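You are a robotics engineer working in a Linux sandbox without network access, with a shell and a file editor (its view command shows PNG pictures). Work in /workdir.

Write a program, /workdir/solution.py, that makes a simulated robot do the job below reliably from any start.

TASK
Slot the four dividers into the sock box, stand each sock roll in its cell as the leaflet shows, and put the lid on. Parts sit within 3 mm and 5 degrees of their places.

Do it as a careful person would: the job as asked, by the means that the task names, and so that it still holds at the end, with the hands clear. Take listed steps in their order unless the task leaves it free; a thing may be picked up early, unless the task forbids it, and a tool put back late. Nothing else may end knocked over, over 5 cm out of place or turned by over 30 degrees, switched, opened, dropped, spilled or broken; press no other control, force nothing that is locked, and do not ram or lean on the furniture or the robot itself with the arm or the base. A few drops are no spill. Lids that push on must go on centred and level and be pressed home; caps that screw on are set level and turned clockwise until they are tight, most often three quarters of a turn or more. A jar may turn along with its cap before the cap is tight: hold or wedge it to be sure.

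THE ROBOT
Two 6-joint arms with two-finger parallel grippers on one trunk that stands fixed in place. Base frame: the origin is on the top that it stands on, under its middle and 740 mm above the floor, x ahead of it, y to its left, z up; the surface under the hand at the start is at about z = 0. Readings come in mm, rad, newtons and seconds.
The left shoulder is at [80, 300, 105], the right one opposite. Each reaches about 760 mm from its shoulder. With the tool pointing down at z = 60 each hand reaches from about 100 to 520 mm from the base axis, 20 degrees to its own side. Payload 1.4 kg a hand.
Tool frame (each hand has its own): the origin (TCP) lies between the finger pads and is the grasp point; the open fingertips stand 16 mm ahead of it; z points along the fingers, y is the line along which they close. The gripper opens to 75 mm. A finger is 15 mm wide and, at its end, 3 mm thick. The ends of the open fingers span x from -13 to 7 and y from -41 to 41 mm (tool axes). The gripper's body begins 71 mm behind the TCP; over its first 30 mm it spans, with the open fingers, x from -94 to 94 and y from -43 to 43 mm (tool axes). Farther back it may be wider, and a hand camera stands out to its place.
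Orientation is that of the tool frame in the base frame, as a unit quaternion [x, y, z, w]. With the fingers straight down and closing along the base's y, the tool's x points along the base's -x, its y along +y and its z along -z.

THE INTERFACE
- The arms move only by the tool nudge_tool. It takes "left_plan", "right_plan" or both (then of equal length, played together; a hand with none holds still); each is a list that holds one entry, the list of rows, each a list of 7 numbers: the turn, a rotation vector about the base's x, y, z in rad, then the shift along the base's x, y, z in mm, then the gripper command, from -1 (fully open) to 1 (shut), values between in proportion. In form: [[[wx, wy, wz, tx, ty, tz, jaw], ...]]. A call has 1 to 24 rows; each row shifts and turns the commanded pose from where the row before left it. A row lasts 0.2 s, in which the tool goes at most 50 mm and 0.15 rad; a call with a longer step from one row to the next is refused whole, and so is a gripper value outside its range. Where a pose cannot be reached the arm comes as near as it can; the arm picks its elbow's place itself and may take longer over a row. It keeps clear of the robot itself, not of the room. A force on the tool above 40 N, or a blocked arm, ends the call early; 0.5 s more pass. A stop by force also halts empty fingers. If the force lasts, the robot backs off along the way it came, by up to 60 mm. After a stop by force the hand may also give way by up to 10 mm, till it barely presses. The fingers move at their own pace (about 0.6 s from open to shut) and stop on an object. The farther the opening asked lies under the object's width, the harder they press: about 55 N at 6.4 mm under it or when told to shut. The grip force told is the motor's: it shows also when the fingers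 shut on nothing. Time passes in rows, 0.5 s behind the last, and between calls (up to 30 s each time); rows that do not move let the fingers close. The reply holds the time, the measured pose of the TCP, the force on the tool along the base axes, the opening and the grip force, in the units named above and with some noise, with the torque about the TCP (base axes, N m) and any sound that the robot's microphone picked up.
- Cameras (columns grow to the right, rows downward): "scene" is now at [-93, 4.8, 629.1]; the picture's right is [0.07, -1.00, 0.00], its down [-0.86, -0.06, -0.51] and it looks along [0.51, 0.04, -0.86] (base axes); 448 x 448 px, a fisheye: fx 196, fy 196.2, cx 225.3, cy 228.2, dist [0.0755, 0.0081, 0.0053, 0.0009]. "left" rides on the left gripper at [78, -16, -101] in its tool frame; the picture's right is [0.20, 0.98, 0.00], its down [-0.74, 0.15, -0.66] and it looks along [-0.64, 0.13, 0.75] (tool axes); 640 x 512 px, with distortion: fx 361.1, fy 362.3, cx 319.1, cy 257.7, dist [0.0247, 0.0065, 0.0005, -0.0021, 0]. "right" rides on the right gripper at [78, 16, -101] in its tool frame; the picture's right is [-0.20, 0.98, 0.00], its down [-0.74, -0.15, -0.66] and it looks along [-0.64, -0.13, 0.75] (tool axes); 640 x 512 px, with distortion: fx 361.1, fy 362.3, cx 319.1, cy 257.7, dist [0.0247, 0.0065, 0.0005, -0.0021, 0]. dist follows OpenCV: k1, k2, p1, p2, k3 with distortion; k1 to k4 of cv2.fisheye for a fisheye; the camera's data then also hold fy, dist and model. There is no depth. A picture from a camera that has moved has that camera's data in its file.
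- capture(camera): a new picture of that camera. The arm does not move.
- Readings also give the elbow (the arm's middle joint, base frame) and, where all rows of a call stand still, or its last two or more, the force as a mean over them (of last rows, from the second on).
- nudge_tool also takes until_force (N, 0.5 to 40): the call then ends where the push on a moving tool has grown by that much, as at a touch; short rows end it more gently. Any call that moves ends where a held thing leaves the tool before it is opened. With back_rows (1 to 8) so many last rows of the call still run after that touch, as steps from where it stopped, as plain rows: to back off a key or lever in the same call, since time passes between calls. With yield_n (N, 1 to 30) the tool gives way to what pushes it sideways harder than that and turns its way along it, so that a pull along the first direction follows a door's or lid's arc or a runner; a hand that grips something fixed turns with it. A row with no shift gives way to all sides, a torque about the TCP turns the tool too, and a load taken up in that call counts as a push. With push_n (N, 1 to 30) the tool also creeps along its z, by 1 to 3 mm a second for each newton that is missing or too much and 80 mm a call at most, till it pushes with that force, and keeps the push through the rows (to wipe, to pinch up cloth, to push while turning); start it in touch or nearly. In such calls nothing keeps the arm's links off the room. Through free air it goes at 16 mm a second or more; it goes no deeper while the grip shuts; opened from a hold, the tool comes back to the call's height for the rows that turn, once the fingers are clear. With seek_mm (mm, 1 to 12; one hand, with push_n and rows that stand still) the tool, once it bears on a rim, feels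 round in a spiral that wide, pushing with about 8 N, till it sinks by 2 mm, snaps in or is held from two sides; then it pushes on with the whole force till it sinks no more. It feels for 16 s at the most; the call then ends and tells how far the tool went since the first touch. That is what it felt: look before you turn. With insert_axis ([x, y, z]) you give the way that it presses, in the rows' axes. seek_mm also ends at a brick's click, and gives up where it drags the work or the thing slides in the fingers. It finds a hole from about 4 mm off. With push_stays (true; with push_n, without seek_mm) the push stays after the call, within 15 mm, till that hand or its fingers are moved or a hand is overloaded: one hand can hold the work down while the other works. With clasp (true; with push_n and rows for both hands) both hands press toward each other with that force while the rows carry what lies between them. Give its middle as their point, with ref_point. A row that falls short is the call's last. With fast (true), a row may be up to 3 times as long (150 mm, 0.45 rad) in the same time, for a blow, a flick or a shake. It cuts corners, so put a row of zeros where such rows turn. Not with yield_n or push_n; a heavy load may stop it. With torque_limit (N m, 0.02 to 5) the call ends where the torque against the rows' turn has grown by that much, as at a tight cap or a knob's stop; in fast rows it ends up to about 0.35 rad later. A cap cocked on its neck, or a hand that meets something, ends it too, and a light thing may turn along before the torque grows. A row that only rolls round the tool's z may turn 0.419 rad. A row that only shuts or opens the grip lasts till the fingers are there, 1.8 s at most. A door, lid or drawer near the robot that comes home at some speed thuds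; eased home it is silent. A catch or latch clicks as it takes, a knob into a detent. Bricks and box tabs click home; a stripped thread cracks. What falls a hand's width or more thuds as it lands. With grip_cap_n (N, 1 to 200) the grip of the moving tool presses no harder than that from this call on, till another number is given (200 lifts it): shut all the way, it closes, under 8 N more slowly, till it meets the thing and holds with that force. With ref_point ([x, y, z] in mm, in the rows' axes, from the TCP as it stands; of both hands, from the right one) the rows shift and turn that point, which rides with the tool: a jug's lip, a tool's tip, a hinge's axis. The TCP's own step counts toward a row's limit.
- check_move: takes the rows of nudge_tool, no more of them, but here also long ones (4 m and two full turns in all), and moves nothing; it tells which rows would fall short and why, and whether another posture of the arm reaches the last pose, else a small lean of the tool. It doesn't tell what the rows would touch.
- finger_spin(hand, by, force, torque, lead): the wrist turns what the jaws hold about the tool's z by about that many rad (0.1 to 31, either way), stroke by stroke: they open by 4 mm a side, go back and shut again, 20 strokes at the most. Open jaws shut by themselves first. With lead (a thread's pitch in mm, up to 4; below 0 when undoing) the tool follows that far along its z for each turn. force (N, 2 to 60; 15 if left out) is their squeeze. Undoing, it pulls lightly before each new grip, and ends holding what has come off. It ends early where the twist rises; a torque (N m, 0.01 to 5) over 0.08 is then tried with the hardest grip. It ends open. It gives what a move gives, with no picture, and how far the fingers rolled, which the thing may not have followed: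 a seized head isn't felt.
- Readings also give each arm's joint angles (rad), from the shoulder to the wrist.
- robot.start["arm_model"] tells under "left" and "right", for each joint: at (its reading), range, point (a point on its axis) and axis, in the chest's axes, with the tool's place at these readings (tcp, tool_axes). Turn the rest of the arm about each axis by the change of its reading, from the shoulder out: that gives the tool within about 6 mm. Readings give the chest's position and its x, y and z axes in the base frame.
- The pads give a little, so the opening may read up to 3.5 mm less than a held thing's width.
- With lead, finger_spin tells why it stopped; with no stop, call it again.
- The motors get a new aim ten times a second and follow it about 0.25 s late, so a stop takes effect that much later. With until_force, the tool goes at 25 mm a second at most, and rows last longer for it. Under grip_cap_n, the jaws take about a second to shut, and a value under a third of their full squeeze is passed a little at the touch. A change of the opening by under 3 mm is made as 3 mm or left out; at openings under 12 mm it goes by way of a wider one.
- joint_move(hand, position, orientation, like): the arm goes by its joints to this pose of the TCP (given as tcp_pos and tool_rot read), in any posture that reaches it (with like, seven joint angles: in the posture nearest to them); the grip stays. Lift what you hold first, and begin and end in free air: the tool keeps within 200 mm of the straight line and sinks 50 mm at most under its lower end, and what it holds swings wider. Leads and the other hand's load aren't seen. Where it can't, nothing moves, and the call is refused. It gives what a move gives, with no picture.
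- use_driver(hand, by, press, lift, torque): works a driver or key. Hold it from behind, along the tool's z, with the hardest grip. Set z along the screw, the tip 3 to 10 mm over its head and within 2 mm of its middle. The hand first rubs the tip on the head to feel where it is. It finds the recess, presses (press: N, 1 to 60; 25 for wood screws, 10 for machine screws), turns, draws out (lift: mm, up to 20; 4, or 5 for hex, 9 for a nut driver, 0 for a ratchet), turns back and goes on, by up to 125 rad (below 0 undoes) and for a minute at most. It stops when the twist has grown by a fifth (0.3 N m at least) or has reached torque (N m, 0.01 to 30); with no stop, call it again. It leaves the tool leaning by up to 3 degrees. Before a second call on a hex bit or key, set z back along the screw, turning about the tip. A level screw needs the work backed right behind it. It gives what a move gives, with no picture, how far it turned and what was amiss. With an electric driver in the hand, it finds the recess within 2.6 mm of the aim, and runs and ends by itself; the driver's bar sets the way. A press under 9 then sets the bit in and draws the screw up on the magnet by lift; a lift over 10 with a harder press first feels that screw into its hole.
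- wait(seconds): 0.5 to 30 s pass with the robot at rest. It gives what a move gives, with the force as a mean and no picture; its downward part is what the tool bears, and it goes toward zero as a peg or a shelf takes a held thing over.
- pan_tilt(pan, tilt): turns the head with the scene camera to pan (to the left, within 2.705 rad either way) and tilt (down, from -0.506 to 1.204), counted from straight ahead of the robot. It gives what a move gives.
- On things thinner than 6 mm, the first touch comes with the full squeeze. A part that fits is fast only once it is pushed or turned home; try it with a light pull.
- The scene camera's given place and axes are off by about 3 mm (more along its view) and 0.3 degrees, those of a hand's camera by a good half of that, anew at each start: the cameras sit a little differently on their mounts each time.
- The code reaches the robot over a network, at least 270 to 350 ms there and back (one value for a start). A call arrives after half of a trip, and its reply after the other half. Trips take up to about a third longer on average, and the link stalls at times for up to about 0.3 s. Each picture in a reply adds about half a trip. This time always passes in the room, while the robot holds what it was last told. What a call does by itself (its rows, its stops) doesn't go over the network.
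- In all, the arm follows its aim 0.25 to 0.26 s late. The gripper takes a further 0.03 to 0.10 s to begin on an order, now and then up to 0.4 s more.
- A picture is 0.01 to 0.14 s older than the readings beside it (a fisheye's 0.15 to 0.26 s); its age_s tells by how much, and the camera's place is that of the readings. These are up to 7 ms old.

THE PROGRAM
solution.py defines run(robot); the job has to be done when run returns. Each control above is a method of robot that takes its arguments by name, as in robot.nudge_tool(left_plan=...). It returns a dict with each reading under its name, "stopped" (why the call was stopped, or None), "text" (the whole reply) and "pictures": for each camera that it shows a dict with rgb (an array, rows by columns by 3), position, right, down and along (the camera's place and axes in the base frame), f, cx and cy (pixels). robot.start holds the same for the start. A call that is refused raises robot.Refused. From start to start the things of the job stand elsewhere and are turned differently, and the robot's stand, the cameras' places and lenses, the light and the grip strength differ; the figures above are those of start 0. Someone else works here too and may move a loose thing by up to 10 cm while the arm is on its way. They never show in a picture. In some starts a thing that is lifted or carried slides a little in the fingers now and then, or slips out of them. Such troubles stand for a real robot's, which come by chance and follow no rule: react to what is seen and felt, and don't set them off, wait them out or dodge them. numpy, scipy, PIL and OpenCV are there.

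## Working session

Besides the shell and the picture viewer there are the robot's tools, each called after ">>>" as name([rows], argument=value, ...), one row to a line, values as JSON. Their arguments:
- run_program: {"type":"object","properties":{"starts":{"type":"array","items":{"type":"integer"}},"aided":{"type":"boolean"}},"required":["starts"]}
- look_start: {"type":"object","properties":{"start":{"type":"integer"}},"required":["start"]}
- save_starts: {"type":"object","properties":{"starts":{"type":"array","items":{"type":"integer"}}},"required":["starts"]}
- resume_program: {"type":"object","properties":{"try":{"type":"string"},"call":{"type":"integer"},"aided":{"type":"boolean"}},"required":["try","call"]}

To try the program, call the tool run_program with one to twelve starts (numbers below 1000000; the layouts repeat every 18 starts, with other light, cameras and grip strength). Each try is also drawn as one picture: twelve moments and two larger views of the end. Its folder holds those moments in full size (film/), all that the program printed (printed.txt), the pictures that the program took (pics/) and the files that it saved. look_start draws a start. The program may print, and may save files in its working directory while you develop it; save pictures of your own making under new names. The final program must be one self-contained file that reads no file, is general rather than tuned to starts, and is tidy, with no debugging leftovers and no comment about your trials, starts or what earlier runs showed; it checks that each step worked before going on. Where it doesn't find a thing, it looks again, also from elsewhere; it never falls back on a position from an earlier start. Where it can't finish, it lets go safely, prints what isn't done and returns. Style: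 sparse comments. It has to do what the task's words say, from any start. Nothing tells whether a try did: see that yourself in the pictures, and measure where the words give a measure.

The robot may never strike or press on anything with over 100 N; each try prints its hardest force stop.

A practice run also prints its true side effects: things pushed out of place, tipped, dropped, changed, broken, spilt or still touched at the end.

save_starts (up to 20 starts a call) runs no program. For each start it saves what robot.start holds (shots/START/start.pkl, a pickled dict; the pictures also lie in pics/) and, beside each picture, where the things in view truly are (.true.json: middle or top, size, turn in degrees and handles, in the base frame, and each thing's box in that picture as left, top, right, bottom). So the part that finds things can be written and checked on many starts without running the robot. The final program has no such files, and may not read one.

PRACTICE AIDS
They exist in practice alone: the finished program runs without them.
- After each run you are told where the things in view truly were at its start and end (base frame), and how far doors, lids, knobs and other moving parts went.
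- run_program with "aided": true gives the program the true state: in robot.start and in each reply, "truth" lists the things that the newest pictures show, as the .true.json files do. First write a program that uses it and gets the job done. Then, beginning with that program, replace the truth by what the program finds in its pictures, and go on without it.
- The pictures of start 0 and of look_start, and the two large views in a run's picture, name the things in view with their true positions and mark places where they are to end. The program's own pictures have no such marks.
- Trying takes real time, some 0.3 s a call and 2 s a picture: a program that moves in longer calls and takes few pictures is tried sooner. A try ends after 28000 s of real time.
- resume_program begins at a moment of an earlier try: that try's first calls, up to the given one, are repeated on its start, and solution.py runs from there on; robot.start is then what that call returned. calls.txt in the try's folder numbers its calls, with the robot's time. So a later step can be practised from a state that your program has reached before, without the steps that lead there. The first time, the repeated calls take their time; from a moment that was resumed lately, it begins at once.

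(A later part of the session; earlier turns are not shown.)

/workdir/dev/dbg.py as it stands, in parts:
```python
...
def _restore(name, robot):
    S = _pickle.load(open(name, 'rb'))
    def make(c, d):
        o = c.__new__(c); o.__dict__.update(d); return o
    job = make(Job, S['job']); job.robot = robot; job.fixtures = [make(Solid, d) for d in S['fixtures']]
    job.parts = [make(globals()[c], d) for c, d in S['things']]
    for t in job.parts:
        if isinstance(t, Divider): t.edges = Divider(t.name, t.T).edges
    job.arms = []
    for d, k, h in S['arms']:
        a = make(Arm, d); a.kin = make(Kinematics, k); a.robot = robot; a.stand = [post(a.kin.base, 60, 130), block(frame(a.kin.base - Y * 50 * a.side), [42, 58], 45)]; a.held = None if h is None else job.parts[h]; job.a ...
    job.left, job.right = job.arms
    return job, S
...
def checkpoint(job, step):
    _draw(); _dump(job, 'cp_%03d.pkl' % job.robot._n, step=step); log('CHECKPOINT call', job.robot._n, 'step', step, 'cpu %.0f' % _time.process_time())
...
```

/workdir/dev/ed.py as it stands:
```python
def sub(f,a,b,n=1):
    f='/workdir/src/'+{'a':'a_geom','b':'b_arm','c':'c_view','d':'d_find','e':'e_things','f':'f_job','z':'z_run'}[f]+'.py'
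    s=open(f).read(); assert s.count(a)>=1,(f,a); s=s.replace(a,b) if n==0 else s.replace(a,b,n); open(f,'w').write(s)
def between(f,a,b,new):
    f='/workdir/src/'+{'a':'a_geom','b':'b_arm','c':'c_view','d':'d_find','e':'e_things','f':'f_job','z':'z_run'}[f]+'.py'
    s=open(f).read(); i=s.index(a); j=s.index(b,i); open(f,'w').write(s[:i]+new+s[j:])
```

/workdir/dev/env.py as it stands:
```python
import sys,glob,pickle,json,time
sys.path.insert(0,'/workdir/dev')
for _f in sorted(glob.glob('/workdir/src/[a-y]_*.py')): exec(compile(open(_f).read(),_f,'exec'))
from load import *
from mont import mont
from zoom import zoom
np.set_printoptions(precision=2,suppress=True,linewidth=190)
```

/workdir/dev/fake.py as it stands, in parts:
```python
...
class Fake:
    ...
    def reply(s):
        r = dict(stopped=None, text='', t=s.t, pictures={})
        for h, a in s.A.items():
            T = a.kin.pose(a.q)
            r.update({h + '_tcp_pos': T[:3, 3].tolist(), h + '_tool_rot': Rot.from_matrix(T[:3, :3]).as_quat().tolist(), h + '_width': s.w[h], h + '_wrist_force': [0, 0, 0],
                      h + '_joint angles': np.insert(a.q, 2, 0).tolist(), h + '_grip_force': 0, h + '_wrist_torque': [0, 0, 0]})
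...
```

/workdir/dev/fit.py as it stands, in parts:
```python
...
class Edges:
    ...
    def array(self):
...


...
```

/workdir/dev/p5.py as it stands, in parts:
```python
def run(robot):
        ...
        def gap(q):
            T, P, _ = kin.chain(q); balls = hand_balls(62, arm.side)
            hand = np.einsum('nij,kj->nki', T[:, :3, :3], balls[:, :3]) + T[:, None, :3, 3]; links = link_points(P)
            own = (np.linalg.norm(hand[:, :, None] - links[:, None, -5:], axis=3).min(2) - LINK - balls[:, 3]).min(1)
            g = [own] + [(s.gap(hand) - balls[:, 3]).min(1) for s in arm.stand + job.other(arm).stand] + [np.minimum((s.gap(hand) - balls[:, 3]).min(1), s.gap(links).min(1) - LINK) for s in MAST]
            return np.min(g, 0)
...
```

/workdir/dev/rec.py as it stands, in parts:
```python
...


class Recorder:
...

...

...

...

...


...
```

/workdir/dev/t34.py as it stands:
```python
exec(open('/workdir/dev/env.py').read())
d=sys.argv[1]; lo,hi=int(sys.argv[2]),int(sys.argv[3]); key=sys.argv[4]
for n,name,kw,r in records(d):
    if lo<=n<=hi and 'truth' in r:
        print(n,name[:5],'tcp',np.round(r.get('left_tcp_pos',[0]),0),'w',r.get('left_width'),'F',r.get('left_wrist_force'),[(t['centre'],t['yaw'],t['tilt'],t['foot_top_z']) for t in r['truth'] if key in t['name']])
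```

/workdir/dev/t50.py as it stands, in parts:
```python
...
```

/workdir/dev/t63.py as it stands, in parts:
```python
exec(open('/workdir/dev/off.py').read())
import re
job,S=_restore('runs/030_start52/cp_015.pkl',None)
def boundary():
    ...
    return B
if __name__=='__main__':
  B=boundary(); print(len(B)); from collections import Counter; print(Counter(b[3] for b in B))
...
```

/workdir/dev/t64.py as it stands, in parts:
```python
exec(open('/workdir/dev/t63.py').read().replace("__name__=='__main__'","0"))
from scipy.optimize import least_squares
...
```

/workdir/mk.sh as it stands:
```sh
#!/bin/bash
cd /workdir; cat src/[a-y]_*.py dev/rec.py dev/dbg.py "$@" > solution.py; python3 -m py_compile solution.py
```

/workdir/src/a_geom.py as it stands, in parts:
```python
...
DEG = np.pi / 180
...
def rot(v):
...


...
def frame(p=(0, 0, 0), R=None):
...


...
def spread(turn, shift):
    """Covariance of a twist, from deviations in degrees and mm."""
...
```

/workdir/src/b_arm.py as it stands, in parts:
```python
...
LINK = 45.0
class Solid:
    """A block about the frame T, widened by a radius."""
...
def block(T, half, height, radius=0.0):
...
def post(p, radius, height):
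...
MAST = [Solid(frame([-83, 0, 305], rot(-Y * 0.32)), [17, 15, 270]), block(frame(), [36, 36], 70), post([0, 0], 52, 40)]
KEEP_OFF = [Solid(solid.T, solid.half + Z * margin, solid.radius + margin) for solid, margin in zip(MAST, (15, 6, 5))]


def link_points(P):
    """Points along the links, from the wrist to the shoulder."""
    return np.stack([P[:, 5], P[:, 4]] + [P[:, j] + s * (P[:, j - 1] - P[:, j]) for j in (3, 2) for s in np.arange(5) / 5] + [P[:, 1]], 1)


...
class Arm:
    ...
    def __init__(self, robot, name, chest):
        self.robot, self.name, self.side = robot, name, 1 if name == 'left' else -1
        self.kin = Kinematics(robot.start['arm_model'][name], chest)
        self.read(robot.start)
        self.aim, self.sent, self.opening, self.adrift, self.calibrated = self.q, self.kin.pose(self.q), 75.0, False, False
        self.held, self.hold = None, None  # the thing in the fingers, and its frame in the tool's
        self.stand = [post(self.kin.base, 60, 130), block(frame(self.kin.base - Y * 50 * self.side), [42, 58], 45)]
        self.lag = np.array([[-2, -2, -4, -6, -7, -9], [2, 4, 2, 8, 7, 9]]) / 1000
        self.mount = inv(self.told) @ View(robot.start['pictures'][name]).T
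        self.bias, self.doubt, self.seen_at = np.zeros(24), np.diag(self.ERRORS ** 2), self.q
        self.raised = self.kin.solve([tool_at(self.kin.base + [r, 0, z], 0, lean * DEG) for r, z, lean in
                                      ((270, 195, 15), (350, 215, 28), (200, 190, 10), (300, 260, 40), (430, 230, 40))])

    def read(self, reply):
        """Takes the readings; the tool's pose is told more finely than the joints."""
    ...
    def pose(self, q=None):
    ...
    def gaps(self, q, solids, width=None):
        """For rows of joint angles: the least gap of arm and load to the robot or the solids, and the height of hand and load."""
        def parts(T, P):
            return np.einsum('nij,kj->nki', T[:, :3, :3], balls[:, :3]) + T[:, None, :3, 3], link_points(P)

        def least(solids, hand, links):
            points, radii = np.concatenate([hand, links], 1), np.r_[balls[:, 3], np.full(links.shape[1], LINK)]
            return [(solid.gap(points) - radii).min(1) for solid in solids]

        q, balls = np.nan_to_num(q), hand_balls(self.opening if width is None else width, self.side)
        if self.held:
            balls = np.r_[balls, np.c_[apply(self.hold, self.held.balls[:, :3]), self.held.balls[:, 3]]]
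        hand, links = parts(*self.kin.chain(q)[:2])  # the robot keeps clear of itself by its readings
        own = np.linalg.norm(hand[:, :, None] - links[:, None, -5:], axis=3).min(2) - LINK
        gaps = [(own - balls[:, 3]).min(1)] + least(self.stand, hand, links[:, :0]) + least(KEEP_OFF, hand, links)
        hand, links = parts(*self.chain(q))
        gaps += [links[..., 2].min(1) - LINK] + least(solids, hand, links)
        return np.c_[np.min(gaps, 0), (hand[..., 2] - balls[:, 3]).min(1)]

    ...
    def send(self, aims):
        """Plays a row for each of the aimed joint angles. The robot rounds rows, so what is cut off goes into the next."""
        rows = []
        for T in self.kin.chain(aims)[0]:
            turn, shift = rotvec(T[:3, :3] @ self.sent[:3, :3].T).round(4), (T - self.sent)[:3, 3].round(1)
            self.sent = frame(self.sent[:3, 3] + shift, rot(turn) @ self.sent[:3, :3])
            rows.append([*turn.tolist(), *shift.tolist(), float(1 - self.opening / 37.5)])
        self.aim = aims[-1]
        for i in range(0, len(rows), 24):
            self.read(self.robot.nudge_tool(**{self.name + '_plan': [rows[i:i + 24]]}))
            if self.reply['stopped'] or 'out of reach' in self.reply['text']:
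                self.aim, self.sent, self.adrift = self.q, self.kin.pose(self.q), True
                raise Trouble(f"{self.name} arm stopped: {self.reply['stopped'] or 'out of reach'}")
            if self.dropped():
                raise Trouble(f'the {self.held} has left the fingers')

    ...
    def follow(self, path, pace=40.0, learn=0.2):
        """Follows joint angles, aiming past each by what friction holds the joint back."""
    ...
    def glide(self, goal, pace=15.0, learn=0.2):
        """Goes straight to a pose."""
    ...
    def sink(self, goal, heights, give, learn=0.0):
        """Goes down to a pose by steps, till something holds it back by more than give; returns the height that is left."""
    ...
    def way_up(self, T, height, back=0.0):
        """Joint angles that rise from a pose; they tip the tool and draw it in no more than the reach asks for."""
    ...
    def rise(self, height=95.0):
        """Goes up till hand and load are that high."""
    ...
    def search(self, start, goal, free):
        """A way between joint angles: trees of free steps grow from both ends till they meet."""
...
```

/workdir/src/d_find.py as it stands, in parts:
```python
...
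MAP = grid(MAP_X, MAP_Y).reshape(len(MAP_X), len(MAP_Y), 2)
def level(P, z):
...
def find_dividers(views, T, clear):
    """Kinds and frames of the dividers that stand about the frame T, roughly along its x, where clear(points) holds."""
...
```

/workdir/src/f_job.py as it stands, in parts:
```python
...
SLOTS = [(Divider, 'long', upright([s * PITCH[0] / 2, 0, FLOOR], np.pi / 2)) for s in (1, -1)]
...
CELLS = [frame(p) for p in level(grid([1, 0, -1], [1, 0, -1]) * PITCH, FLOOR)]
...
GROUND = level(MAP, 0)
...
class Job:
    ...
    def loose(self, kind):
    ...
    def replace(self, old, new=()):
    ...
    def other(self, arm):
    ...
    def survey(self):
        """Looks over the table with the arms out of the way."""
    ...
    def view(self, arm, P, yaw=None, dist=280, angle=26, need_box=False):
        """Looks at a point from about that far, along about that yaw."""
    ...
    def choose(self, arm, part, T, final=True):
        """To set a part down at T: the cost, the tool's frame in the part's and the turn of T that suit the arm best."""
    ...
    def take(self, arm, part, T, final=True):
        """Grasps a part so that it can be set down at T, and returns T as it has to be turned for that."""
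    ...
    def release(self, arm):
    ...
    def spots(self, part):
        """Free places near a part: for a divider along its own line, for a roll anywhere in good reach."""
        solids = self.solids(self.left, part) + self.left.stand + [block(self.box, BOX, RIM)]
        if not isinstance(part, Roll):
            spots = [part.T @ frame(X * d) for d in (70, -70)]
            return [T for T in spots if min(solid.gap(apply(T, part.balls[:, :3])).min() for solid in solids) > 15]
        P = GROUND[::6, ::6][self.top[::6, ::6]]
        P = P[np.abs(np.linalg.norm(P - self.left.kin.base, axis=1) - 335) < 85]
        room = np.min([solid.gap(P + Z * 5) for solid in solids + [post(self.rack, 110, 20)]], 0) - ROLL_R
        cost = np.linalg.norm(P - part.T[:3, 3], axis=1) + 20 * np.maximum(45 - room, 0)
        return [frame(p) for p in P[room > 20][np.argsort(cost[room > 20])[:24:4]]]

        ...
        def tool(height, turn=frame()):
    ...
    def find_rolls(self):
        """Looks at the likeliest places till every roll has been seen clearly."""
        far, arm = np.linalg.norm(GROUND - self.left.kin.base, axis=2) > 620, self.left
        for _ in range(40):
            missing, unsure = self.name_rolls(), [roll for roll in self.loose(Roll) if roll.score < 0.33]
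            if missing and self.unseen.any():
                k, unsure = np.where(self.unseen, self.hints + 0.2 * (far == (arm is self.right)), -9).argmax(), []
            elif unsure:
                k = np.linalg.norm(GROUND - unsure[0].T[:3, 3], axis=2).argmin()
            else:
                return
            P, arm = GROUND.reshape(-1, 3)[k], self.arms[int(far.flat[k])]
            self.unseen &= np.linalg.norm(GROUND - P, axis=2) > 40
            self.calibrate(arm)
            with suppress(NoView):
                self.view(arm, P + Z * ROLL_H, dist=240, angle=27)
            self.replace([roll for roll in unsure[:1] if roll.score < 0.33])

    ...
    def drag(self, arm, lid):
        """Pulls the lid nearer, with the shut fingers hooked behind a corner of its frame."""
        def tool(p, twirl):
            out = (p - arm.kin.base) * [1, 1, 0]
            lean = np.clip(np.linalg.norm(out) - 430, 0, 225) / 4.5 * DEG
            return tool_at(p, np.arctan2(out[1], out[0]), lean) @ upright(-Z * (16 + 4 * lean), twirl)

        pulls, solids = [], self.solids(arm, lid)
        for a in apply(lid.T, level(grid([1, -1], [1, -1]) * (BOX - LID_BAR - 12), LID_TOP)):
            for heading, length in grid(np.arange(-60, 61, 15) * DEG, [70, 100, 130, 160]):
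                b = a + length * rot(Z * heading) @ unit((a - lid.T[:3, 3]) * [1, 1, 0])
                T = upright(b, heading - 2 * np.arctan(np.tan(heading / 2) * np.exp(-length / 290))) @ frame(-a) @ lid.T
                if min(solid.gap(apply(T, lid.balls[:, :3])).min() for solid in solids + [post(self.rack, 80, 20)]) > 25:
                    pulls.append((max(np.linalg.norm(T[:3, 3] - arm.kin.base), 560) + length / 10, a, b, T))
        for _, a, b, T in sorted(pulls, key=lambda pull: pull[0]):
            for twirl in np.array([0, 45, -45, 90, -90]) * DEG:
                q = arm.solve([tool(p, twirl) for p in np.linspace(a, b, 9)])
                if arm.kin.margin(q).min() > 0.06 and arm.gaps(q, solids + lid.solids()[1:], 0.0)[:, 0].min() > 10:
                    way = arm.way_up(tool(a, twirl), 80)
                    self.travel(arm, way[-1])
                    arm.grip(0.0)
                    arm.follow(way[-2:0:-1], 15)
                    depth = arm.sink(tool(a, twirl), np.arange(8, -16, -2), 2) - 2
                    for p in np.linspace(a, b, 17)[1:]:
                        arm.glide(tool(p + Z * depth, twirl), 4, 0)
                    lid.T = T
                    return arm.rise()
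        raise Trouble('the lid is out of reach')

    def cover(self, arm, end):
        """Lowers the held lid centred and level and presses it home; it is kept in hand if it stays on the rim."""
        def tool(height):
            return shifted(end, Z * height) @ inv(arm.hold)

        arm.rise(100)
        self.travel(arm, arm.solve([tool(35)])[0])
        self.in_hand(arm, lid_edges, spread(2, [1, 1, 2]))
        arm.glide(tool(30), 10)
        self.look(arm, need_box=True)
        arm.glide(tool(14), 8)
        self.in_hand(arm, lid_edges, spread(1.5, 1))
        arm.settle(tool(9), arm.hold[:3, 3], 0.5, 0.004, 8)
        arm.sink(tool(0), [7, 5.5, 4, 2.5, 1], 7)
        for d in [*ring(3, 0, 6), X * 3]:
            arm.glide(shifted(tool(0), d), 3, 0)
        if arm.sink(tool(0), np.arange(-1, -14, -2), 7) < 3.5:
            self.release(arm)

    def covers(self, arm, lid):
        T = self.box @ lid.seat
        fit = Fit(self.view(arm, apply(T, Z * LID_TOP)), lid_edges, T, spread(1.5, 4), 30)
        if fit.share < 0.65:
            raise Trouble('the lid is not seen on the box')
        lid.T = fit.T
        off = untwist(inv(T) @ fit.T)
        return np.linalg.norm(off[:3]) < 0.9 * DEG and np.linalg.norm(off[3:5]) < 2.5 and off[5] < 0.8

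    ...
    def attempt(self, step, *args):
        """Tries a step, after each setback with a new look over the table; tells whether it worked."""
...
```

View /tmp/m.jpg

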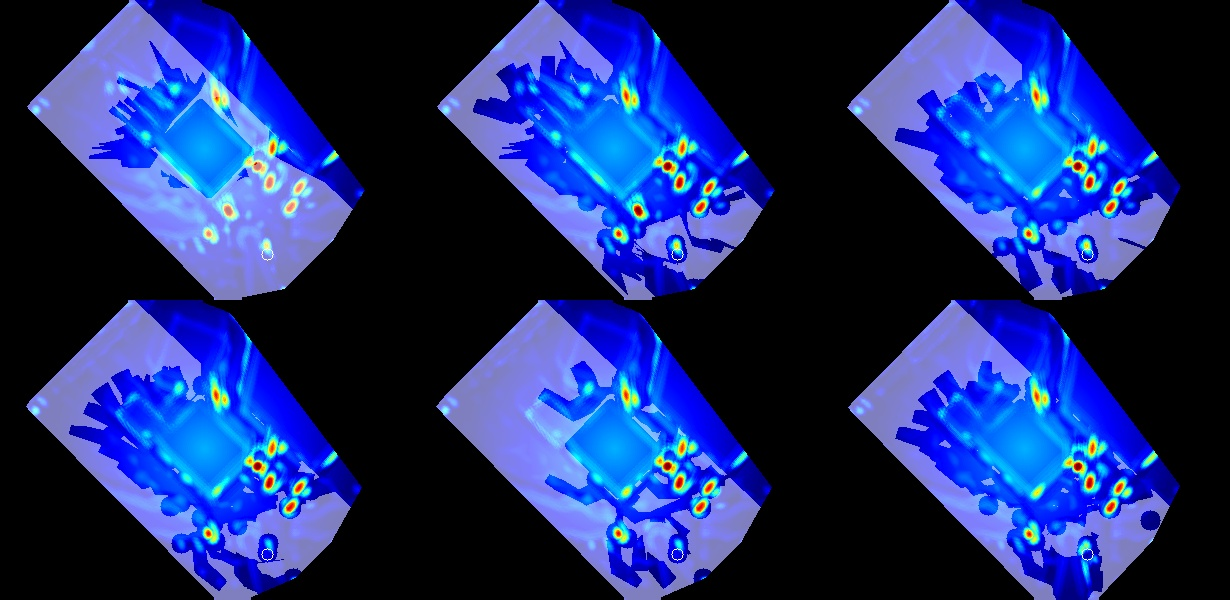

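```bash
cd /workdir && sed -n 718,800p runs/030_start34/log.txt | grep -v "glide" | cut -c1-190; python3 dev/t34.py runs/030_start34 1167 1250 "sock box" | sed 's/ F \[[^]]*\]//' | awk 'NR%3==1' | cut -c1-200
```

```text
CHECKPOINT call 1166 step 22 cpu 227
1168 left  pick_lid:1417                  box -- hits   0 share 0.00 strain  0.0 moved [-0.3 -1.9 -0. ] tcp [624.5 241.9 138.1] w 75.0 rolls 0
     fit pick_lid:1417: hits 325 share 1.00 strain 0.5 d [0.  0.  0.7 3.9 2.  0.3] sd [0.  0.1 0.  0.1 0.2 0.2]
     choose left box lid [788.9 252.7   0.3] none
     sink pick_lid:1420/drag:1445 left -0.7 F [1.  0.  4.9]
1198 left  pick_lid:1417                  box -- hits   0 share 0.00 strain  0.0 moved [-0. -0.  0.] tcp [554.4 278.  162.8] w 74.8 rolls 0
     fit pick_lid:1417: hits 132 share 0.42 strain 71.5 d [-0.1  0.1 16.8 -1.5 -5.5  1.3] sd [0.2 0.3 0.1 0.2 1.6 0.6]
TROUBLE 1198 Trouble('the box lid is not where it was') attempt:1524/assemble:1489/pick_lid:1417/locate:1190
1207 left  pick_lid:1417                  box -- hits   0 share 0.00 strain  0.0 moved [-0. -0.  0.] tcp [611.2 285.5 125. ] w 74.8 rolls 0
     fit pick_lid:1417: hits 333 share 0.99 strain 0.5 d [-0.1  0.2 -0.1 -3.3  1.   0.5] sd [0.  0.1 0.  0.1 0.2 0.1]
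     choose left box lid [780.6 251.7   0.5] none
     sink pick_lid:1420/drag:1445 left -3.6 F [2.7 0.1 3.7]
1238 left  pick_lid:1417                  box ok hits  32 share 1.00 strain  0.9 moved [ 0.1  1.2 -0.4] tcp [533.4 298.8 164.2] w 75.0 rolls 0
     fit pick_lid:1417: hits 312 share 1.00 strain 2.6 d [ 0.   0.   1.   7.  -9.9  0.6] sd [0.1 0.1 0.  0.1 0.2 0.2]
     choose left box lid [684.4 278.5   1.1] cost 41 [-4.3  2.5 31.1] (yaw 23 lean 45) (yaw -75 lean 45) t 0.3
     choose left box lid [684.4 278.5   1.1] cost 41 [-3.8  3.2 31.1] (yaw 13 lean 45) (yaw -85 lean 45) t 0.3
1240 left  take:1208                      box -- hits   0 share 0.00 strain  0.0 moved [-0.1 -1.1  0.3] tcp [654.4 270.5  92.9] w 75.0 rolls 0
     fit take:1208: hits 167 share 1.00 strain 1.6 d [-0.   0.  -0.2 -6.9  5.8  1.5] sd [0.1 0.2 0.3 2.2 2.1 0.9]
     settle take:1210/grasp:1218 calls 0 from [ 0.   0.1  0.   0.6 -0.7  1. ] to [ 0.   0.1  0.   0.6 -0.7  1. ] F [-11.2   0.3  -0.2]
     settle take:1210/grasp:1220 calls 0 from [-0.2 -0.1  0.1 -0.1  0.6  0.3] to [-0.2 -0.1  0.1 -0.1  0.6  0.3] F [-2.7  0.3  2.4]
1249 left  cover:1459                     box ok hits  87 share 0.69 strain  7.2 moved [-1.3  0.3 -2.1] tcp [362.  187.3 136.8] w 25.5 rolls 0
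     fit cover:1459: hits 91 share 0.75 strain 0.7 d [-0.3  0.  -0.3 -0.5  3.  -0.6] sd [0.2 0.2 1.  3.4 2.8 0.5]
1251 left  cover:1461                     box ok hits  89 share 0.73 strain  7.1 moved [1.1 0.3 1.3] tcp [361.8 184.8 136. ] w 25.5 rolls 0
1253 left  cover:1463                     box -- hits   0 share 0.00 strain  0.0 moved [ 0.  -0.1  0.2] tcp [360.7 183.9 121.3] w 25.5 rolls 0
     fit cover:1463: hits 97 share 0.78 strain 0.1 d [ 0.   0.   0.  -0.1  0.7  0.1] sd [0.1 0.1 0.7 1.8 1.7 0.3]
     settle cover:1464 calls 8 from [ 0.4 -1.2 -0.2  1.5 -0.8  6. ] to [-0.3 -0.1 -0.2 -0.7  1.8 -1. ] F [2.3 1.3 2.2]
     sink cover:1465 left 6.2 F [-0.1  7.7 15.4]
1167 nudge tcp [618. 241. 136.] w 75.0 [([783.0, 250.0, 18.0], -20.0, 0, [0.0, 35.0]), ([357.0, 180.0, 40.0], -135.0, 0, [0.0, 80.0])]
1170 nudge tcp [642. 211. 102.] w 75.0 [([783.0, 250.0, 18.0], -20.0, 0, [0.0, 35.0]), ([357.0, 180.0, 40.0], -135.0, 0, [0.0, 80.0])]
1173 nudge tcp [642. 210.  34.] w 0.0 [([783.0, 250.0, 18.0], -20.0, 0, [0.0, 35.0]), ([357.0, 180.0, 40.0], -135.0, 0, [0.0, 80.0])]
1176 nudge tcp [642. 211.  28.] w 0.0 [([783.0, 250.0, 18.0], -20.0, 0, [0.0, 35.0]), ([357.0, 180.0, 40.0], -135.0, 0, [0.0, 80.0])]
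1179 nudge tcp [643. 210.  24.] w 0.0 [([784.0, 250.0, 18.0], -20.0, 0, [0.0, 35.0]), ([357.0, 180.0, 40.0], -135.0, 0, [0.0, 80.0])]
1182 nudge tcp [629. 225.  27.] w 0.0 [([777.0, 253.0, 18.0], -22.0, 0, [0.0, 35.0]), ([357.0, 180.0, 40.0], -135.0, 0, [0.0, 80.0])]
1185 nudge tcp [607. 241.  24.] w 0.0 [([775.0, 255.0, 18.0], -23.0, 0, [0.0, 35.0]), ([357.0, 180.0, 40.0], -135.0, 0, [0.0, 80.0])]
1188 nudge tcp [589. 259.  22.] w 0.0 [([775.0, 255.0, 18.0], -23.0, 0, [0.0, 35.0]), ([357.0, 180.0, 40.0], -135.0, 0, [0.0, 80.0])]
1191 nudge tcp [572. 274.  24.] w 0.0 [([775.0, 255.0, 18.0], -23.0, 0, [0.0, 35.0]), ([357.0, 180.0, 40.0], -135.0, 0, [0.0, 80.0])]
1194 nudge tcp [555. 290.  24.] w 0.0 [([775.0, 255.0, 18.0], -23.0, 0, [0.0, 35.0]), ([357.0, 180.0, 40.0], -135.0, 0, [0.0, 80.0])]
1197 nudge tcp [548. 278. 162.] w 74.8 [([775.0, 255.0, 18.0], -23.0, 0, [0.0, 35.0]), ([357.0, 180.0, 40.0], -135.0, 0, [0.0, 80.0])]
1200 wait tcp [548. 278. 162.] w 74.8 [([775.0, 255.0, 18.0], -23.0, 0, [0.0, 35.0]), ([357.0, 180.0, 40.0], -135.0, 0, [0.0, 80.0])]
1203 pan_t tcp [-186.  653.  230.] w 74.8 [([775.0, 255.0, 18.0], -23.0, 0, [0.0, 35.0])]
1206 nudge tcp [605. 284. 122.] w 74.8 [([775.0, 255.0, 18.0], -23.0, 0, [0.0, 35.0]), ([357.0, 180.0, 40.0], -135.0, 0, [0.0, 80.0])]
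1209 nudge tcp [637. 216. 103.] w 74.8 [([775.0, 255.0, 18.0], -23.0, 0, [0.0, 35.0]), ([357.0, 180.0, 40.0], -135.0, 0, [0.0, 80.0])]
1212 nudge tcp [636. 214.  33.] w 0.0 [([775.0, 255.0, 18.0], -23.0, 0, [0.0, 35.0]), ([357.0, 180.0, 40.0], -135.0, 0, [0.0, 80.0])]
1215 nudge tcp [636. 212.  26.] w 0.0 [([775.0, 255.0, 18.0], -23.0, 0, [0.0, 35.0]), ([357.0, 180.0, 40.0], -135.0, 0, [0.0, 80.0])]
1218 nudge tcp [636. 214.  21.] w 0.0 [([775.0, 255.0, 18.0], -23.0, 0, [0.0, 35.0]), ([357.0, 180.0, 40.0], -135.0, 0, [0.0, 80.0])]
1221 nudge tcp [627. 221.  22.] w 0.0 [([772.0, 256.0, 18.0], -24.0, 0, [0.0, 35.0]), ([357.0, 180.0, 40.0], -135.0, 0, [0.0, 80.0])]
1224 nudge tcp [608. 232.  22.] w 0.0 [([754.0, 260.0, 18.0], -27.0, 0, [0.0, 35.0]), ([357.0, 180.0, 40.0], -135.0, 0, [0.0, 80.0])]
1227 nudge tcp [590. 244.  22.] w 0.0 [([736.0, 264.0, 18.0], -30.0, 0, [0.0, 35.0]), ([357.0, 180.0, 40.0], -135.0, 0, [0.0, 80.0])]
1230 nudge tcp [569. 257.  23.] w 0.0 [([715.0, 270.0, 18.0], -33.0, 0, [0.0, 35.0]), ([357.0, 180.0, 40.0], -135.0, 0, [0.0, 80.0])]
1233 nudge tcp [550. 268.  22.] w 0.0 [([696.0, 275.0, 18.0], -35.0, 0, [0.0, 35.0]), ([357.0, 180.0, 40.0], -135.0, 0, [0.0, 80.0])]
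1236 nudge tcp [535. 277. 105.] w 0.0 [([679.0, 279.0, 18.0], -37.0, 0, [0.0, 35.0]), ([357.0, 180.0, 40.0], -135.0, 0, [0.0, 80.0])]
1239 nudge tcp [648. 268.  91.] w 75.0 [([679.0, 279.0, 18.0], -37.0, 0, [0.0, 35.0]), ([357.0, 180.0, 40.0], -135.0, 0, [0.0, 80.0])]
1242 nudge tcp [649. 268.  92.] w 53.9 [([679.0, 279.0, 18.0], -37.0, 0, [0.0, 35.0]), ([357.0, 180.0, 40.0], -135.0, 0, [0.0, 80.0])]
1245 nudge tcp [666. 273.  34.] w 53.9 [([679.0, 279.0, 18.0], -37.0, 0, [0.0, 35.0]), ([357.0, 180.0, 40.0], -135.0, 0, [0.0, 80.0])]
1248 nudge tcp [356. 192. 134.] w 25.5 [([359.0, 174.0, 120.0], -134.0, 2, [98.0, 142.0]), ([357.0, 180.0, 40.0], -135.0, 0, [0.0, 80.0])]
```

```bash
cd /workdir && sed -n 722,746p runs/030_start34/log.txt | cut -c1-150 | head -14; sed -n 752,766p runs/030_start34/log.txt | cut -c1-150;  grep -l "left the tool\|left the fingers" runs/*/printed.txt runs/*/log.txt 2>/dev/null; ls -d runs/* | wc -l; grep -h "fit slot" runs/0[23]*/log.txt | awk '{print}' | python3 -c "
import sys,re,numpy as np
D=np.array([[float(x) for x in re.search(r' d \[([^]]*)\]',l).group(1).split()] for l in sys.stdin if 'slotted' not in l])
print(len(D)); print(np.percentile(np.abs(D),[50,90,97,100],axis=0).round(1))"
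```

```text
     glide 1173 pick_lid:1420/drag:1445 z 33.8 left [ 0.2  0.  -0.   1.4 -0.7  1.1] F [-1.   0.6  3.5]
     glide 1174 pick_lid:1420/drag:1445 z 32.1 left [ 0.  -0.1  0.  -0.1  0.8 -0.3] F [ 2.6 -0.4  1.8]
     glide 1175 pick_lid:1420/drag:1445 z 29.8 left [ 0.1 -0.1 -0.   0.4  0.   0.5] F [-0.1  1.   3. ]
     glide 1176 pick_lid:1420/drag:1445 z 27.8 left [ 0.2  0.  -0.   1.  -0.9  0.9] F [-2.   1.2  3.8]
     glide 1177 pick_lid:1420/drag:1445 z 25.8 left [ 0.1 -0.1  0.1 -0.2 -0.5  0.6] F [-2.5  0.6  2. ]
     glide 1178 pick_lid:1420/drag:1445 z 23.8 left [ 0.1 -0.  -0.   1.  -0.6  1.3] F [-0.5  0.4  3.9]
     glide 1179 pick_lid:1420/drag:1445 z 22.0 left [ 0.4  0.3 -0.1  2.8 -1.7  1.5] F [1.  0.  4.9]
     sink pick_lid:1420/drag:1445 left -0.7 F [1.  0.  4.9]
     glide 1180 pick_lid:1420/drag:1447 z 23.3 left [ 1.2  1.2 -0.1  5.7 -2.7 -0.8] F [ 1.9 -1.2 -1.7]
     glide 1181 pick_lid:1420/drag:1447 z 23.6 left [ 0.7  1.  -0.   4.5 -3.1  0.6] F [ 7.  -1.3  1.2]
     glide 1182 pick_lid:1420/drag:1447 z 23.8 left [ 1.   1.3 -0.1  5.3 -4.   0.2] F [-0.2 -1.3 -0.8]
     glide 1183 pick_lid:1420/drag:1447 z 23.9 left [ 1.   1.1 -0.1  5.4 -4.1 -0.1] F [ 5.6 -1.8  1. ]
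     glide 1184 pick_lid:1420/drag:1447 z 24.1 left [ 1.   1.5 -0.2  6.5 -3.6 -0.2] F [ 2.7 -1.2 -0.5]
     glide 1185 pick_lid:1420/drag:1447 z 24.3 left [ 0.2 -0.  -0.1  1.4  0.6  0.1] F [ 1.3 -0.3  0.5]
     glide 1212 pick_lid:1420/drag:1445 z 34.3 left [-0.2  0.1 -0.   0.7  0.5  1. ] F [-0.3  0.6  3. ]
     glide 1213 pick_lid:1420/drag:1445 z 32.3 left [-0.1  0.1 -0.   0.4  0.7  0.2] F [-9.9  1.7  0. ]
     glide 1214 pick_lid:1420/drag:1445 z 30.3 left [-0.2  0.1  0.   0.2  1.   0.3] F [-0.2 -0.2  3.1]
     glide 1215 pick_lid:1420/drag:1445 z 28.3 left [-0.2 -0.1 -0.2 -1.2 -0.2 -0.3] F [0.7 0.5 2.8]
     glide 1216 pick_lid:1420/drag:1445 z 26.3 left [ 0.   0.   0.  -0.1  0.1  0.2] F [-2.3  0.1  1.6]
     glide 1217 pick_lid:1420/drag:1445 z 24.3 left [ 0.1  0.  -0.  -0.1 -0.1  0.6] F [-2.8  0.2  2.6]
     glide 1218 pick_lid:1420/drag:1445 z 22.3 left [-0.  -0.   0.  -0.1  0.7  0.7] F [ 0.  -1.3  3.7]
     glide 1219 pick_lid:1420/drag:1445 z 20.3 left [-1.   0.   0.1  0.3  3.6  0.2] F [2.7 0.1 3.7]
     sink pick_lid:1420/drag:1445 left -3.6 F [2.7 0.1 3.7]
     glide 1220 pick_lid:1420/drag:1447 z 20.9 left [-1.3 -0.   0.1  0.1  5.1  0.1] F [10.3 -0.4 -0.9]
     glide 1221 pick_lid:1420/drag:1447 z 21.1 left [-1.4  0.1 -0.1  0.1  5.7  0.3] F [ 0.3 -0.8 -3.2]
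     glide 1222 pick_lid:1420/drag:1447 z 21.3 left [-1.6  0.1  0.  -0.1  6.2  0.4] F [10.1 -0.8 -0.6]
     glide 1223 pick_lid:1420/drag:1447 z 21.5 left [-1.7  0.1  0.1 -0.   6.   0.4] F [ 8.8 -0.6 -0.4]
     glide 1224 pick_lid:1420/drag:1447 z 21.7 left [-1.6  0.1  0.2 -0.3  6.4 -0.1] F [ 3.7 -1.  -0.5]
     glide 1225 pick_lid:1420/drag:1447 z 21.8 left [-1.4  0.1  0.1  0.7  5.5  0.2] F [-0.3 -0.6 -2. ]
runs/022_start36/printed.txt
runs/022_start38/printed.txt
runs/030_start34/printed.txt
runs/022_start36/log.txt
runs/022_start38/log.txt
runs/030_start34/log.txt
78
103
[[0.1 0.4 0.  0.8 0.3 0.8]
 [0.2 1.2 0.1 2.5 0.9 2.1]
 [0.3 3.  0.2 3.9 1.7 2.9]
 [0.4 3.7 0.2 5.9 1.9 5.4]]
```

```bash
cd /workdir && cat runs/026_start36/printed.txt; echo ---; cat runs/022_start36/printed.txt | cut -c1-200; echo ---; cat runs/022_start38/printed.txt | cut -c1-200; python3 dev/t34.py runs/022_start38 119 128 "short" | cut -c1-250; python3 dev/t50.py runs/022_start38 123 125 xx 100; grep -n TROUBLE runs/022_start36/log.txt | cut -c1-150; ls -d runs/02[0-9]* | tr '\n' ' '
```

```text
300 left hand would fall short: row 21, 22, 23 (row 21: the arm would meet the robot's body; short by 12.0 mm and 0.0 rad; no clear posture reaches the last pose from here)
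---
Setback: left arm stopped: stopped in row 4 (left hand): the held thing left the tool; the commanded pose is now the measured one
Setback: the pink roll is not where it was
checked 14 calls 943
---
Setback: left arm stopped: stopped in row 7 (left hand): the held thing left the tool; the commanded pose is now the measured one
Setback: the short divider was not found
Setback: the short divider was not found
Setback: the short divider was not found
Setback: the short divider was not found
Setback: the short divider was not found
Setback: the short divider was not found
GIVEN UP 3
checked 3 calls 297
119 nudge tcp [186. 523.  80.] w 15.1 F [-1.0, -2.4, 0.4] [([194.0, 590.0, 32.0], -90.0, 0, [8.0, 56.0]), ([228.0, 590.0, 32.0], -90.0, 0, [8.0, 56.0])]
120 nudge tcp [186. 524.  50.] w 15.1 F [-0.1, -1.6, 1.2] [([194.0, 590.0, 32.0], -90.0, 0, [8.0, 56.0]), ([228.0, 590.0, 32.0], -90.0, 0, [8.0, 56.0])]
121 nudge tcp [186. 524.  51.] w 15.1 F [-0.2, 0.0, -0.3] [([194.0, 590.0, 32.0], -90.0, 0, [8.0, 56.0]), ([228.0, 590.0, 32.0], -90.0, 0, [8.0, 56.0])]
122 nudge tcp [186. 524.  51.] w 3.1 F [0.4, 0.1, -0.5] [([194.0, 590.0, 32.0], -90.0, 0, [8.0, 56.0]), ([228.0, 590.0, 32.0], -90.0, 0, [8.0, 56.0])]
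123 nudge tcp [186. 524.  65.] w 3.1 F [0.2, -1.1, -3.1] [([194.0, 590.0, 46.0], -90.0, 0, [21.0, 70.0]), ([228.0, 590.0, 32.0], -90.0, 0, [8.0, 56.0])]
124 nudge tcp [187. 524. 123.] w 0.0 F [-0.4, -0.5, -1.0] [([155.0, 588.0, 2.0], -90.0, 90, [0.0, 4.0]), ([228.0, 590.0, 32.0], -90.0, 0, [8.0, 56.0])]
125 wait tcp [187. 524. 123.] w 0.0 F [-0.4, -0.4, -0.1] [([155.0, 588.0, 2.0], -90.0, 90, [0.0, 4.0]), ([228.0, 590.0, 32.0], -90.0, 0, [8.0, 56.0])]
126 wait tcp [187. 524. 123.] w 0.0 F [-0.8, 0.4, -0.2] [([155.0, 588.0, 2.0], -90.0, 90, [0.0, 4.0]), ([228.0, 590.0, 32.0], -90.0, 0, [8.0, 56.0])]
127 joint tcp [187. 524. 123.] w 0.0 F [-0.2, 0.5, -0.5] [([155.0, 588.0, 2.0], -90.0, 90, [0.0, 4.0]), ([228.0, 590.0, 32.0], -90.0, 0, [8.0, 56.0])]
128 nudge tcp [-187.  653.  230.] w 0.0 F [1.3, -0.1, -1.0] [([155.0, 588.0, 2.0], -90.0, 90, [0.0, 4.0]), ([228.0, 590.0, 32.0], -90.0, 0, [8.0, 56.0])]
123 nudge_tool rows 5 [-0.   0.   0.  -0.4 -0.8 16.2  5. ]
    t: 255.5 | left_tcp_pos: [185.9, 523.6, 64.7] | left_tool_rot: [-0.692, 0.713, 0.077, 0.079] | left_wrist_
124 nudge_tool rows 9 [-0.00e+00 -0.00e+00  1.00e-02  9.00e-01 -1.00e+00  6.06e+01  9.00e+00]
    t: 258.3 | left_tcp_pos: [187.2, 523.6, 123.2] | left_tool_rot: [-0.692, 0.713, 0.078, 0.081] | left_wrist
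125 wait rows 0 {'seconds': 1}
    t: 260.1 | left_tcp_pos: [187.2, 523.6, 123.2] | left_tool_rot: [-0.692, 0.713, 0.078, 0.081] | left_wrist
113:TROUBLE 129 Trouble('left arm stopped: stopped in row 4 (left hand): the held thing left the tool; the commanded pose is now the measured one') at
498:TROUBLE 781 Trouble('the pink roll is not where it was') attempt:1479/assemble:1445/take:1196/locate:1180
runs/020_start25 runs/020_start27 runs/020_start29 runs/021_start24 runs/022_start36 runs/022_start37 runs/022_start38 runs/022_start39 runs/022_start40 runs/022_start42 runs/022_start44 runs/022_start46 runs/023_start36 runs/024_start36 runs/025_start43 runs/025_start45 runs/025_start47 runs/025_start48 runs/025_start49 runs/025_start50 runs/025_start51 runs/025_start52 runs/025_start53 runs/025_start56 runs/025_start57 runs/025_start62 runs/026_start36 runs/027_start51 runs/028_start63 runs/028_start64 
```

```bash
cd /workdir && diff -r src old/src_028 | head -70; python3 dev/t34.py runs/022_start36 124 131 "short" | cut -c1-230; python3 dev/t50.py runs/022_start36 127 129 xx 60
```

```text
diff -r src/d_find.py old/src_028/d_find.py
66,73c66,69
< def frame_edges(eye, bar, z):
<     """Both borders of the lit top of a wooden frame as big as the box."""
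<     return np.concatenate([edge(u * (a - d) - t * (b - d - 3) + Z * z, u * (a - d) + t * (b - d - 3) + Z * z, u * s, channel)
<                            for u, t, a, b in sides(BOX) for d, s, channel in ((0, -1, WARM if eye @ u < a else LIGHT), (bar, 1, LIGHT))])
< 
< 
< def box_edges(eye):
<     return frame_edges(eye, WALL, RIM)
---
> def frame_edges(half, bar, z):
>     """Both borders of a wooden frame's lit top."""
>     return np.concatenate([edge(u * (a - d) - t * (b - d - 3) + Z * z, u * (a - d) + t * (b - d - 3) + Z * z, u * s, LIGHT)
>                            for u, t, a, b in sides(half) for d, s in ((0, -1), (bar, 1))])
77,83c73,74
<     """The lid's frame has its origin under the plug. Of the knob, its foot shows and the far side of its top."""
<     def arc(radius, z, angles, channel, weight):
<         P = ring(radius, z, 36)[angles] @ rot(Z * np.arctan2(eye[1], eye[0])).T
<         return [edge(a, b, -level(a, 0), channel, weight=weight) for a, b in zip(P, P[1:])]
< 
<     return np.concatenate([frame_edges(eye, LID_BAR, LID_TOP), *arc(9, LID_TOP - 1, range(-7, 8), WARM, 1),
<                            *arc(KNOB_R - 0.8, KNOB_TOP - 0.8, range(13, 24), ANY, 0.5)])
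---
>     """The lid's frame has its origin under the plug."""
>     return frame_edges(BOX, LID_BAR, LID_TOP)
112a104,111
> 
> 
> def box_edges(eye):
>     E = []
>     for u, t, a, b in sides(BOX):
>         E.append(edge(u * a - t * (b - 3) + Z * RIM, u * a + t * (b - 3) + Z * RIM, -u, WARM if eye @ u < a else LIGHT))
>         E.append(edge(u * (a - WALL) - t * (b - 10) + Z * RIM, u * (a - WALL) + t * (b - 10) + Z * RIM, u, LIGHT))
>     return np.concatenate(E)
diff -r src/f_job.py old/src_028/f_job.py
495c495
<         self.in_hand(arm, lid_edges, spread(2, [1, 1, 2]))
---
>         self.in_hand(arm, lid_edges, spread(2, 4))
499c499
<         self.in_hand(arm, lid_edges, spread(1.5, 1))
---
>         self.in_hand(arm, lid_edges, spread(1.5, 2))
124 nudge tcp [197. 516.  55.] w 15.2 F [-0.5, -3.4, -1.8] [([194.0, 590.0, 32.0], -90.0, 0, [8.0, 56.0]), ([228.0, 590.0, 32.0], -90.0, 0, [8.0, 56.0])]
125 nudge tcp [196. 515.  55.] w 15.2 F [2.6, 3.4, 1.1] [([194.0, 590.0, 32.0], -90.0, 0, [8.0, 56.0]), ([228.0, 590.0, 32.0], -90.0, 0, [8.0, 56.0])]
126 nudge tcp [196. 515.  55.] w 15.2 F [0.7, 0.6, 0.2] [([194.0, 590.0, 32.0], -90.0, 0, [8.0, 56.0]), ([228.0, 590.0, 32.0], -90.0, 0, [8.0, 56.0])]
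127 nudge tcp [196. 515.  55.] w 3.1 F [1.2, 2.6, -0.2] [([194.0, 590.0, 32.0], -90.0, 0, [8.0, 56.0]), ([228.0, 590.0, 32.0], -90.0, 0, [8.0, 56.0])]
128 nudge tcp [196. 513.  70.] w 3.1 F [-1.8, -0.2, -3.4] [([194.0, 589.0, 48.0], -90.0, 0, [23.0, 72.0]), ([228.0, 590.0, 32.0], -90.0, 0, [8.0, 56.0])]
129 nudge tcp [197. 512. 105.] w 0.0 F [0.1, 0.7, -0.5] [([194.0, 586.0, 32.0], -90.0, 0, [8.0, 56.0]), ([228.0, 590.0, 32.0], -90.0, 0, [8.0, 56.0])]
130 wait tcp [197. 512. 105.] w 0.0 F [-0.5, 0.6, -0.7] [([194.0, 586.0, 32.0], -90.0, 0, [8.0, 56.0]), ([228.0, 590.0, 32.0], -90.0, 0, [8.0, 56.0])]
131 nudge tcp [197. 512. 117.] w 0.0 F [-1.8, -1.7, -2.6] [([194.0, 586.0, 32.0], -90.0, 0, [8.0, 56.0]), ([228.0, 590.0, 32.0], -90.0, 0, [8.0, 56.0])]
127 nudge_tool rows 3 [0. 0. 0. 0. 0. 0. 3.]
    t: 260.2 | left_tcp_pos: [196.4, 514.8, 54.9] | left_tool_rot: [
128 nudge_tool rows 5 [-0.0e+00  0.0e+00  1.0e-02  1.0e+00 -2.1e+00  1.6e+01  5.0e+00]
    t: 262.1 | left_tcp_pos: [196.5, 513.2, 70.3] | left_tool_rot: [
129 nudge_tool rows 9 [ 0.  -0.  -0.   0.4 -2.3 58.8  9. ]
    t: 264.3 | left_tcp_pos: [197.1, 511.7, 104.8] | left_tool_rot: 
```

```bash
cd /workdir && cat > /tmp/e.py <<'E'
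import sys; sys.path.insert(0,'/workdir/dev')
from ed import *
between('b','KEEP_OFF = ','\n\n\ndef link_points','''KEEP_OFF = [Solid(frame([-68, 0, 305], rot(-Y * 0.32)), [0, 0, 285], 32), block(frame([-4, 0, 0]), [41, 41], 80), post([-4, 0], 34, 112), post([0, 0], 57, 52)]''')
sub('b',"self.stand = [post(self.kin.base, 60, 130), block(frame(self.kin.base - Y * 50 * self.side), [42, 58], 45)]",
 "self.stand = [post(self.kin.base, 63, 120), block(frame(self.kin.base - Y * 50 * self.side), [47, 63], 50)]\n        self.barred = []  # joint angles that the robot would not go to")
sub('b',"np.linalg.norm(hand[:, :, None] - links[:, None, -5:], axis=3).min(2) - LINK\n","np.linalg.norm(hand[:, :, None] - links[:, None, -6:], axis=3).min(2) - LINK - 7\n")
sub('b',"least(KEEP_OFF, hand, links)\n","least(KEEP_OFF, hand, links)\n        gaps += [150 * (np.linalg.norm(q - at, axis=1) - 0.15) for at in self.barred]\n")
sub('b',"""            if self.reply['stopped'] or 'out of reach' in self.reply['text']:
""","""            if short := 'out of reach' in self.reply['text']:
                self.barred.append(aims[min(np.linalg.norm(aims - self.q, axis=1).argmin() + 1, len(aims) - 1)])
            if self.reply['stopped'] or short:
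""")
sub('f',"far, arm = np.linalg.norm(GROUND - self.left.kin.base, axis=2) > 620, self.left","far, arm = np.linalg.norm(GROUND - self.left.kin.base, axis=2) > 620, self.left\n        far |= (MAP < [70 if self.setbacks % 2 == 0 else 400, 0]).all(-1)")
sub('f',"cost = np.linalg.norm(P - part.T[:3, 3], axis=1) + 20 * np.maximum(45 - room, 0)","cost = np.linalg.norm(P - part.T[:3, 3], axis=1) + 20 * np.maximum(45 - room, 0) + 3 * np.maximum(120 - P[:, 0], 0)")
sub('f',"depth = arm.sink(tool(a, twirl), np.arange(8, -16, -2), 2) - 2","depth = arm.sink(tool(a, twirl), np.arange(8, -18, -2), 3) - 4")
sub('f','''"""Lowers the held lid centred and level and presses it home; it is kept in hand if it stays on the rim."""''','''"""Lowers the held lid centred and level, and presses it home."""''')
sub('f',"""        if arm.sink(tool(0), np.arange(-1, -14, -2), 7) < 3.5:
            self.release(arm)
""","""        left = arm.sink(tool(0), np.arange(-1, -14, -2), 7)
        arm.glide(tool(left), 3, 0)
        self.release(arm)
""")
sub('f',"lid_edges, T, spread(1.5, 4), 30)","lid_edges, T, spread(2, 6), 45)")
E
python3 /tmp/e.py
sed -i 's/a.stand = \[post(a.kin.base, 60, 130), block(frame(a.kin.base - Y \* 50 \* a.side), \[42, 58\], 45)\]/a.stand = [post(a.kin.base, 63, 120), block(frame(a.kin.base - Y * 50 * a.side), [47, 63], 50)]; a.__dict__.setdefault("barred", [])/' dev/dbg.py
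cat > dev/t67.py <<'E'
exec(open('/workdir/dev/t63.py').read().replace("__name__=='__main__'","0"))
B=boundary(); g=[]
for name,mode,q,why in B:
    arm=job.left if name=='left' else job.right
    if why!='free': g.append((mode,arm.gaps([q],job.other(arm).stand,62)[0,0]))
g=np.array(g)
for m in range(4): a=g[g[:,0]==m,1]; print(m,len(a),(a>0.5).sum(),np.percentile(a,[0,10,50,90,100]).round())
E
python3 dev/t67.py; cat dev/fakeall.sh
```

```text
0 482 19 [-26. -19. -10.  -1.   5.]
1 72 1 [-20. -17.  -7.  -3.   3.]
2 176 9 [-11.  -8.  -5.  -1.  22.]
3 6 1 [-17. -12.  -7.   2.   5.]
#!/bin/bash
export OMP_NUM_THREADS=1 OPENBLAS_NUM_THREADS=1; cd /workdir
printf '%s\n' "$@" | xargs -P2 -I{} sh -c 'python3 dev/fake.py {} > /tmp/f{}.txt 2>&1'
for k in "$@"; do echo "$k: $(grep -c 'release.*in box' /tmp/f$k.txt) in box, $(grep -c 'on table' /tmp/f$k.txt) on table; $(grep -v FAKE /tmp/f$k.txt | grep . | tail -2 | tr '\n' ' ' | cut -c1-160)"; grep TROUBLE /tmp/fake$k/log.txt | head -4 | cut -c1-200; done
```

```bash
cd /workdir && cat > dev/p6.py <<'E'
def run(robot):
    robot = Recorder(robot); job = Job(robot); arm = job.left
    rng = np.random.default_rng(int(abs(robot.start['pictures']['scene']['cx']) * 1000))
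    job.attempt(job.read_leaflet); job.find_dividers(); job.find_rolls(); checkpoint(job, 0)
    def drop(part, place):
        job.take(arm, part, job.box @ place)
        h = rng.uniform(35, 70)
        arm.follow(arm.way_up(arm.pose(), h)[1:], 20)
        T = arm.pose() @ arm.hold
        arm.opening = part.width + 8; arm.send([arm.aim] * 5); arm.held = None; arm.rise(110)
        t = [t for t in arm.reply['truth'] if str(part).split()[0] in t['name'] and str(part).split()[1] in t['name']]
        print(part, 'h %.0f' % h, T[:3, 3], [(x['centre'], x['yaw'], x['tilt']) for x in t if np.hypot(*(x['centre'][:2] - T[:2, 3])) < 200])
        job.replace([part])
        if isinstance(part, Divider) or min(x['tilt'] for x in t) > 20:
            for turn in (0, 50, -50):
                with suppress(NoView):
                    P = level(T[:3, 3], 0); job.view(arm, P, np.arctan2(*(P - arm.kin.base)[1::-1]) + turn * DEG, 300)
    for kind, name, place in SLOTS:
        with suppress(Trouble):
            drop(min((p for p in job.loose(Divider) if p.name == name), key=lambda p: job.choose(arm, p, job.box @ place)[0]), place)
    for roll in job.loose(Roll):
        with suppress(Trouble):
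            if job.choose(arm, roll, job.box @ CELLS[4])[0] < 70: drop(roll, CELLS[4])
    job.survey(); checkpoint(job, 1)
E
./mk.sh dev/p6.py
```

```text
(no output)
```

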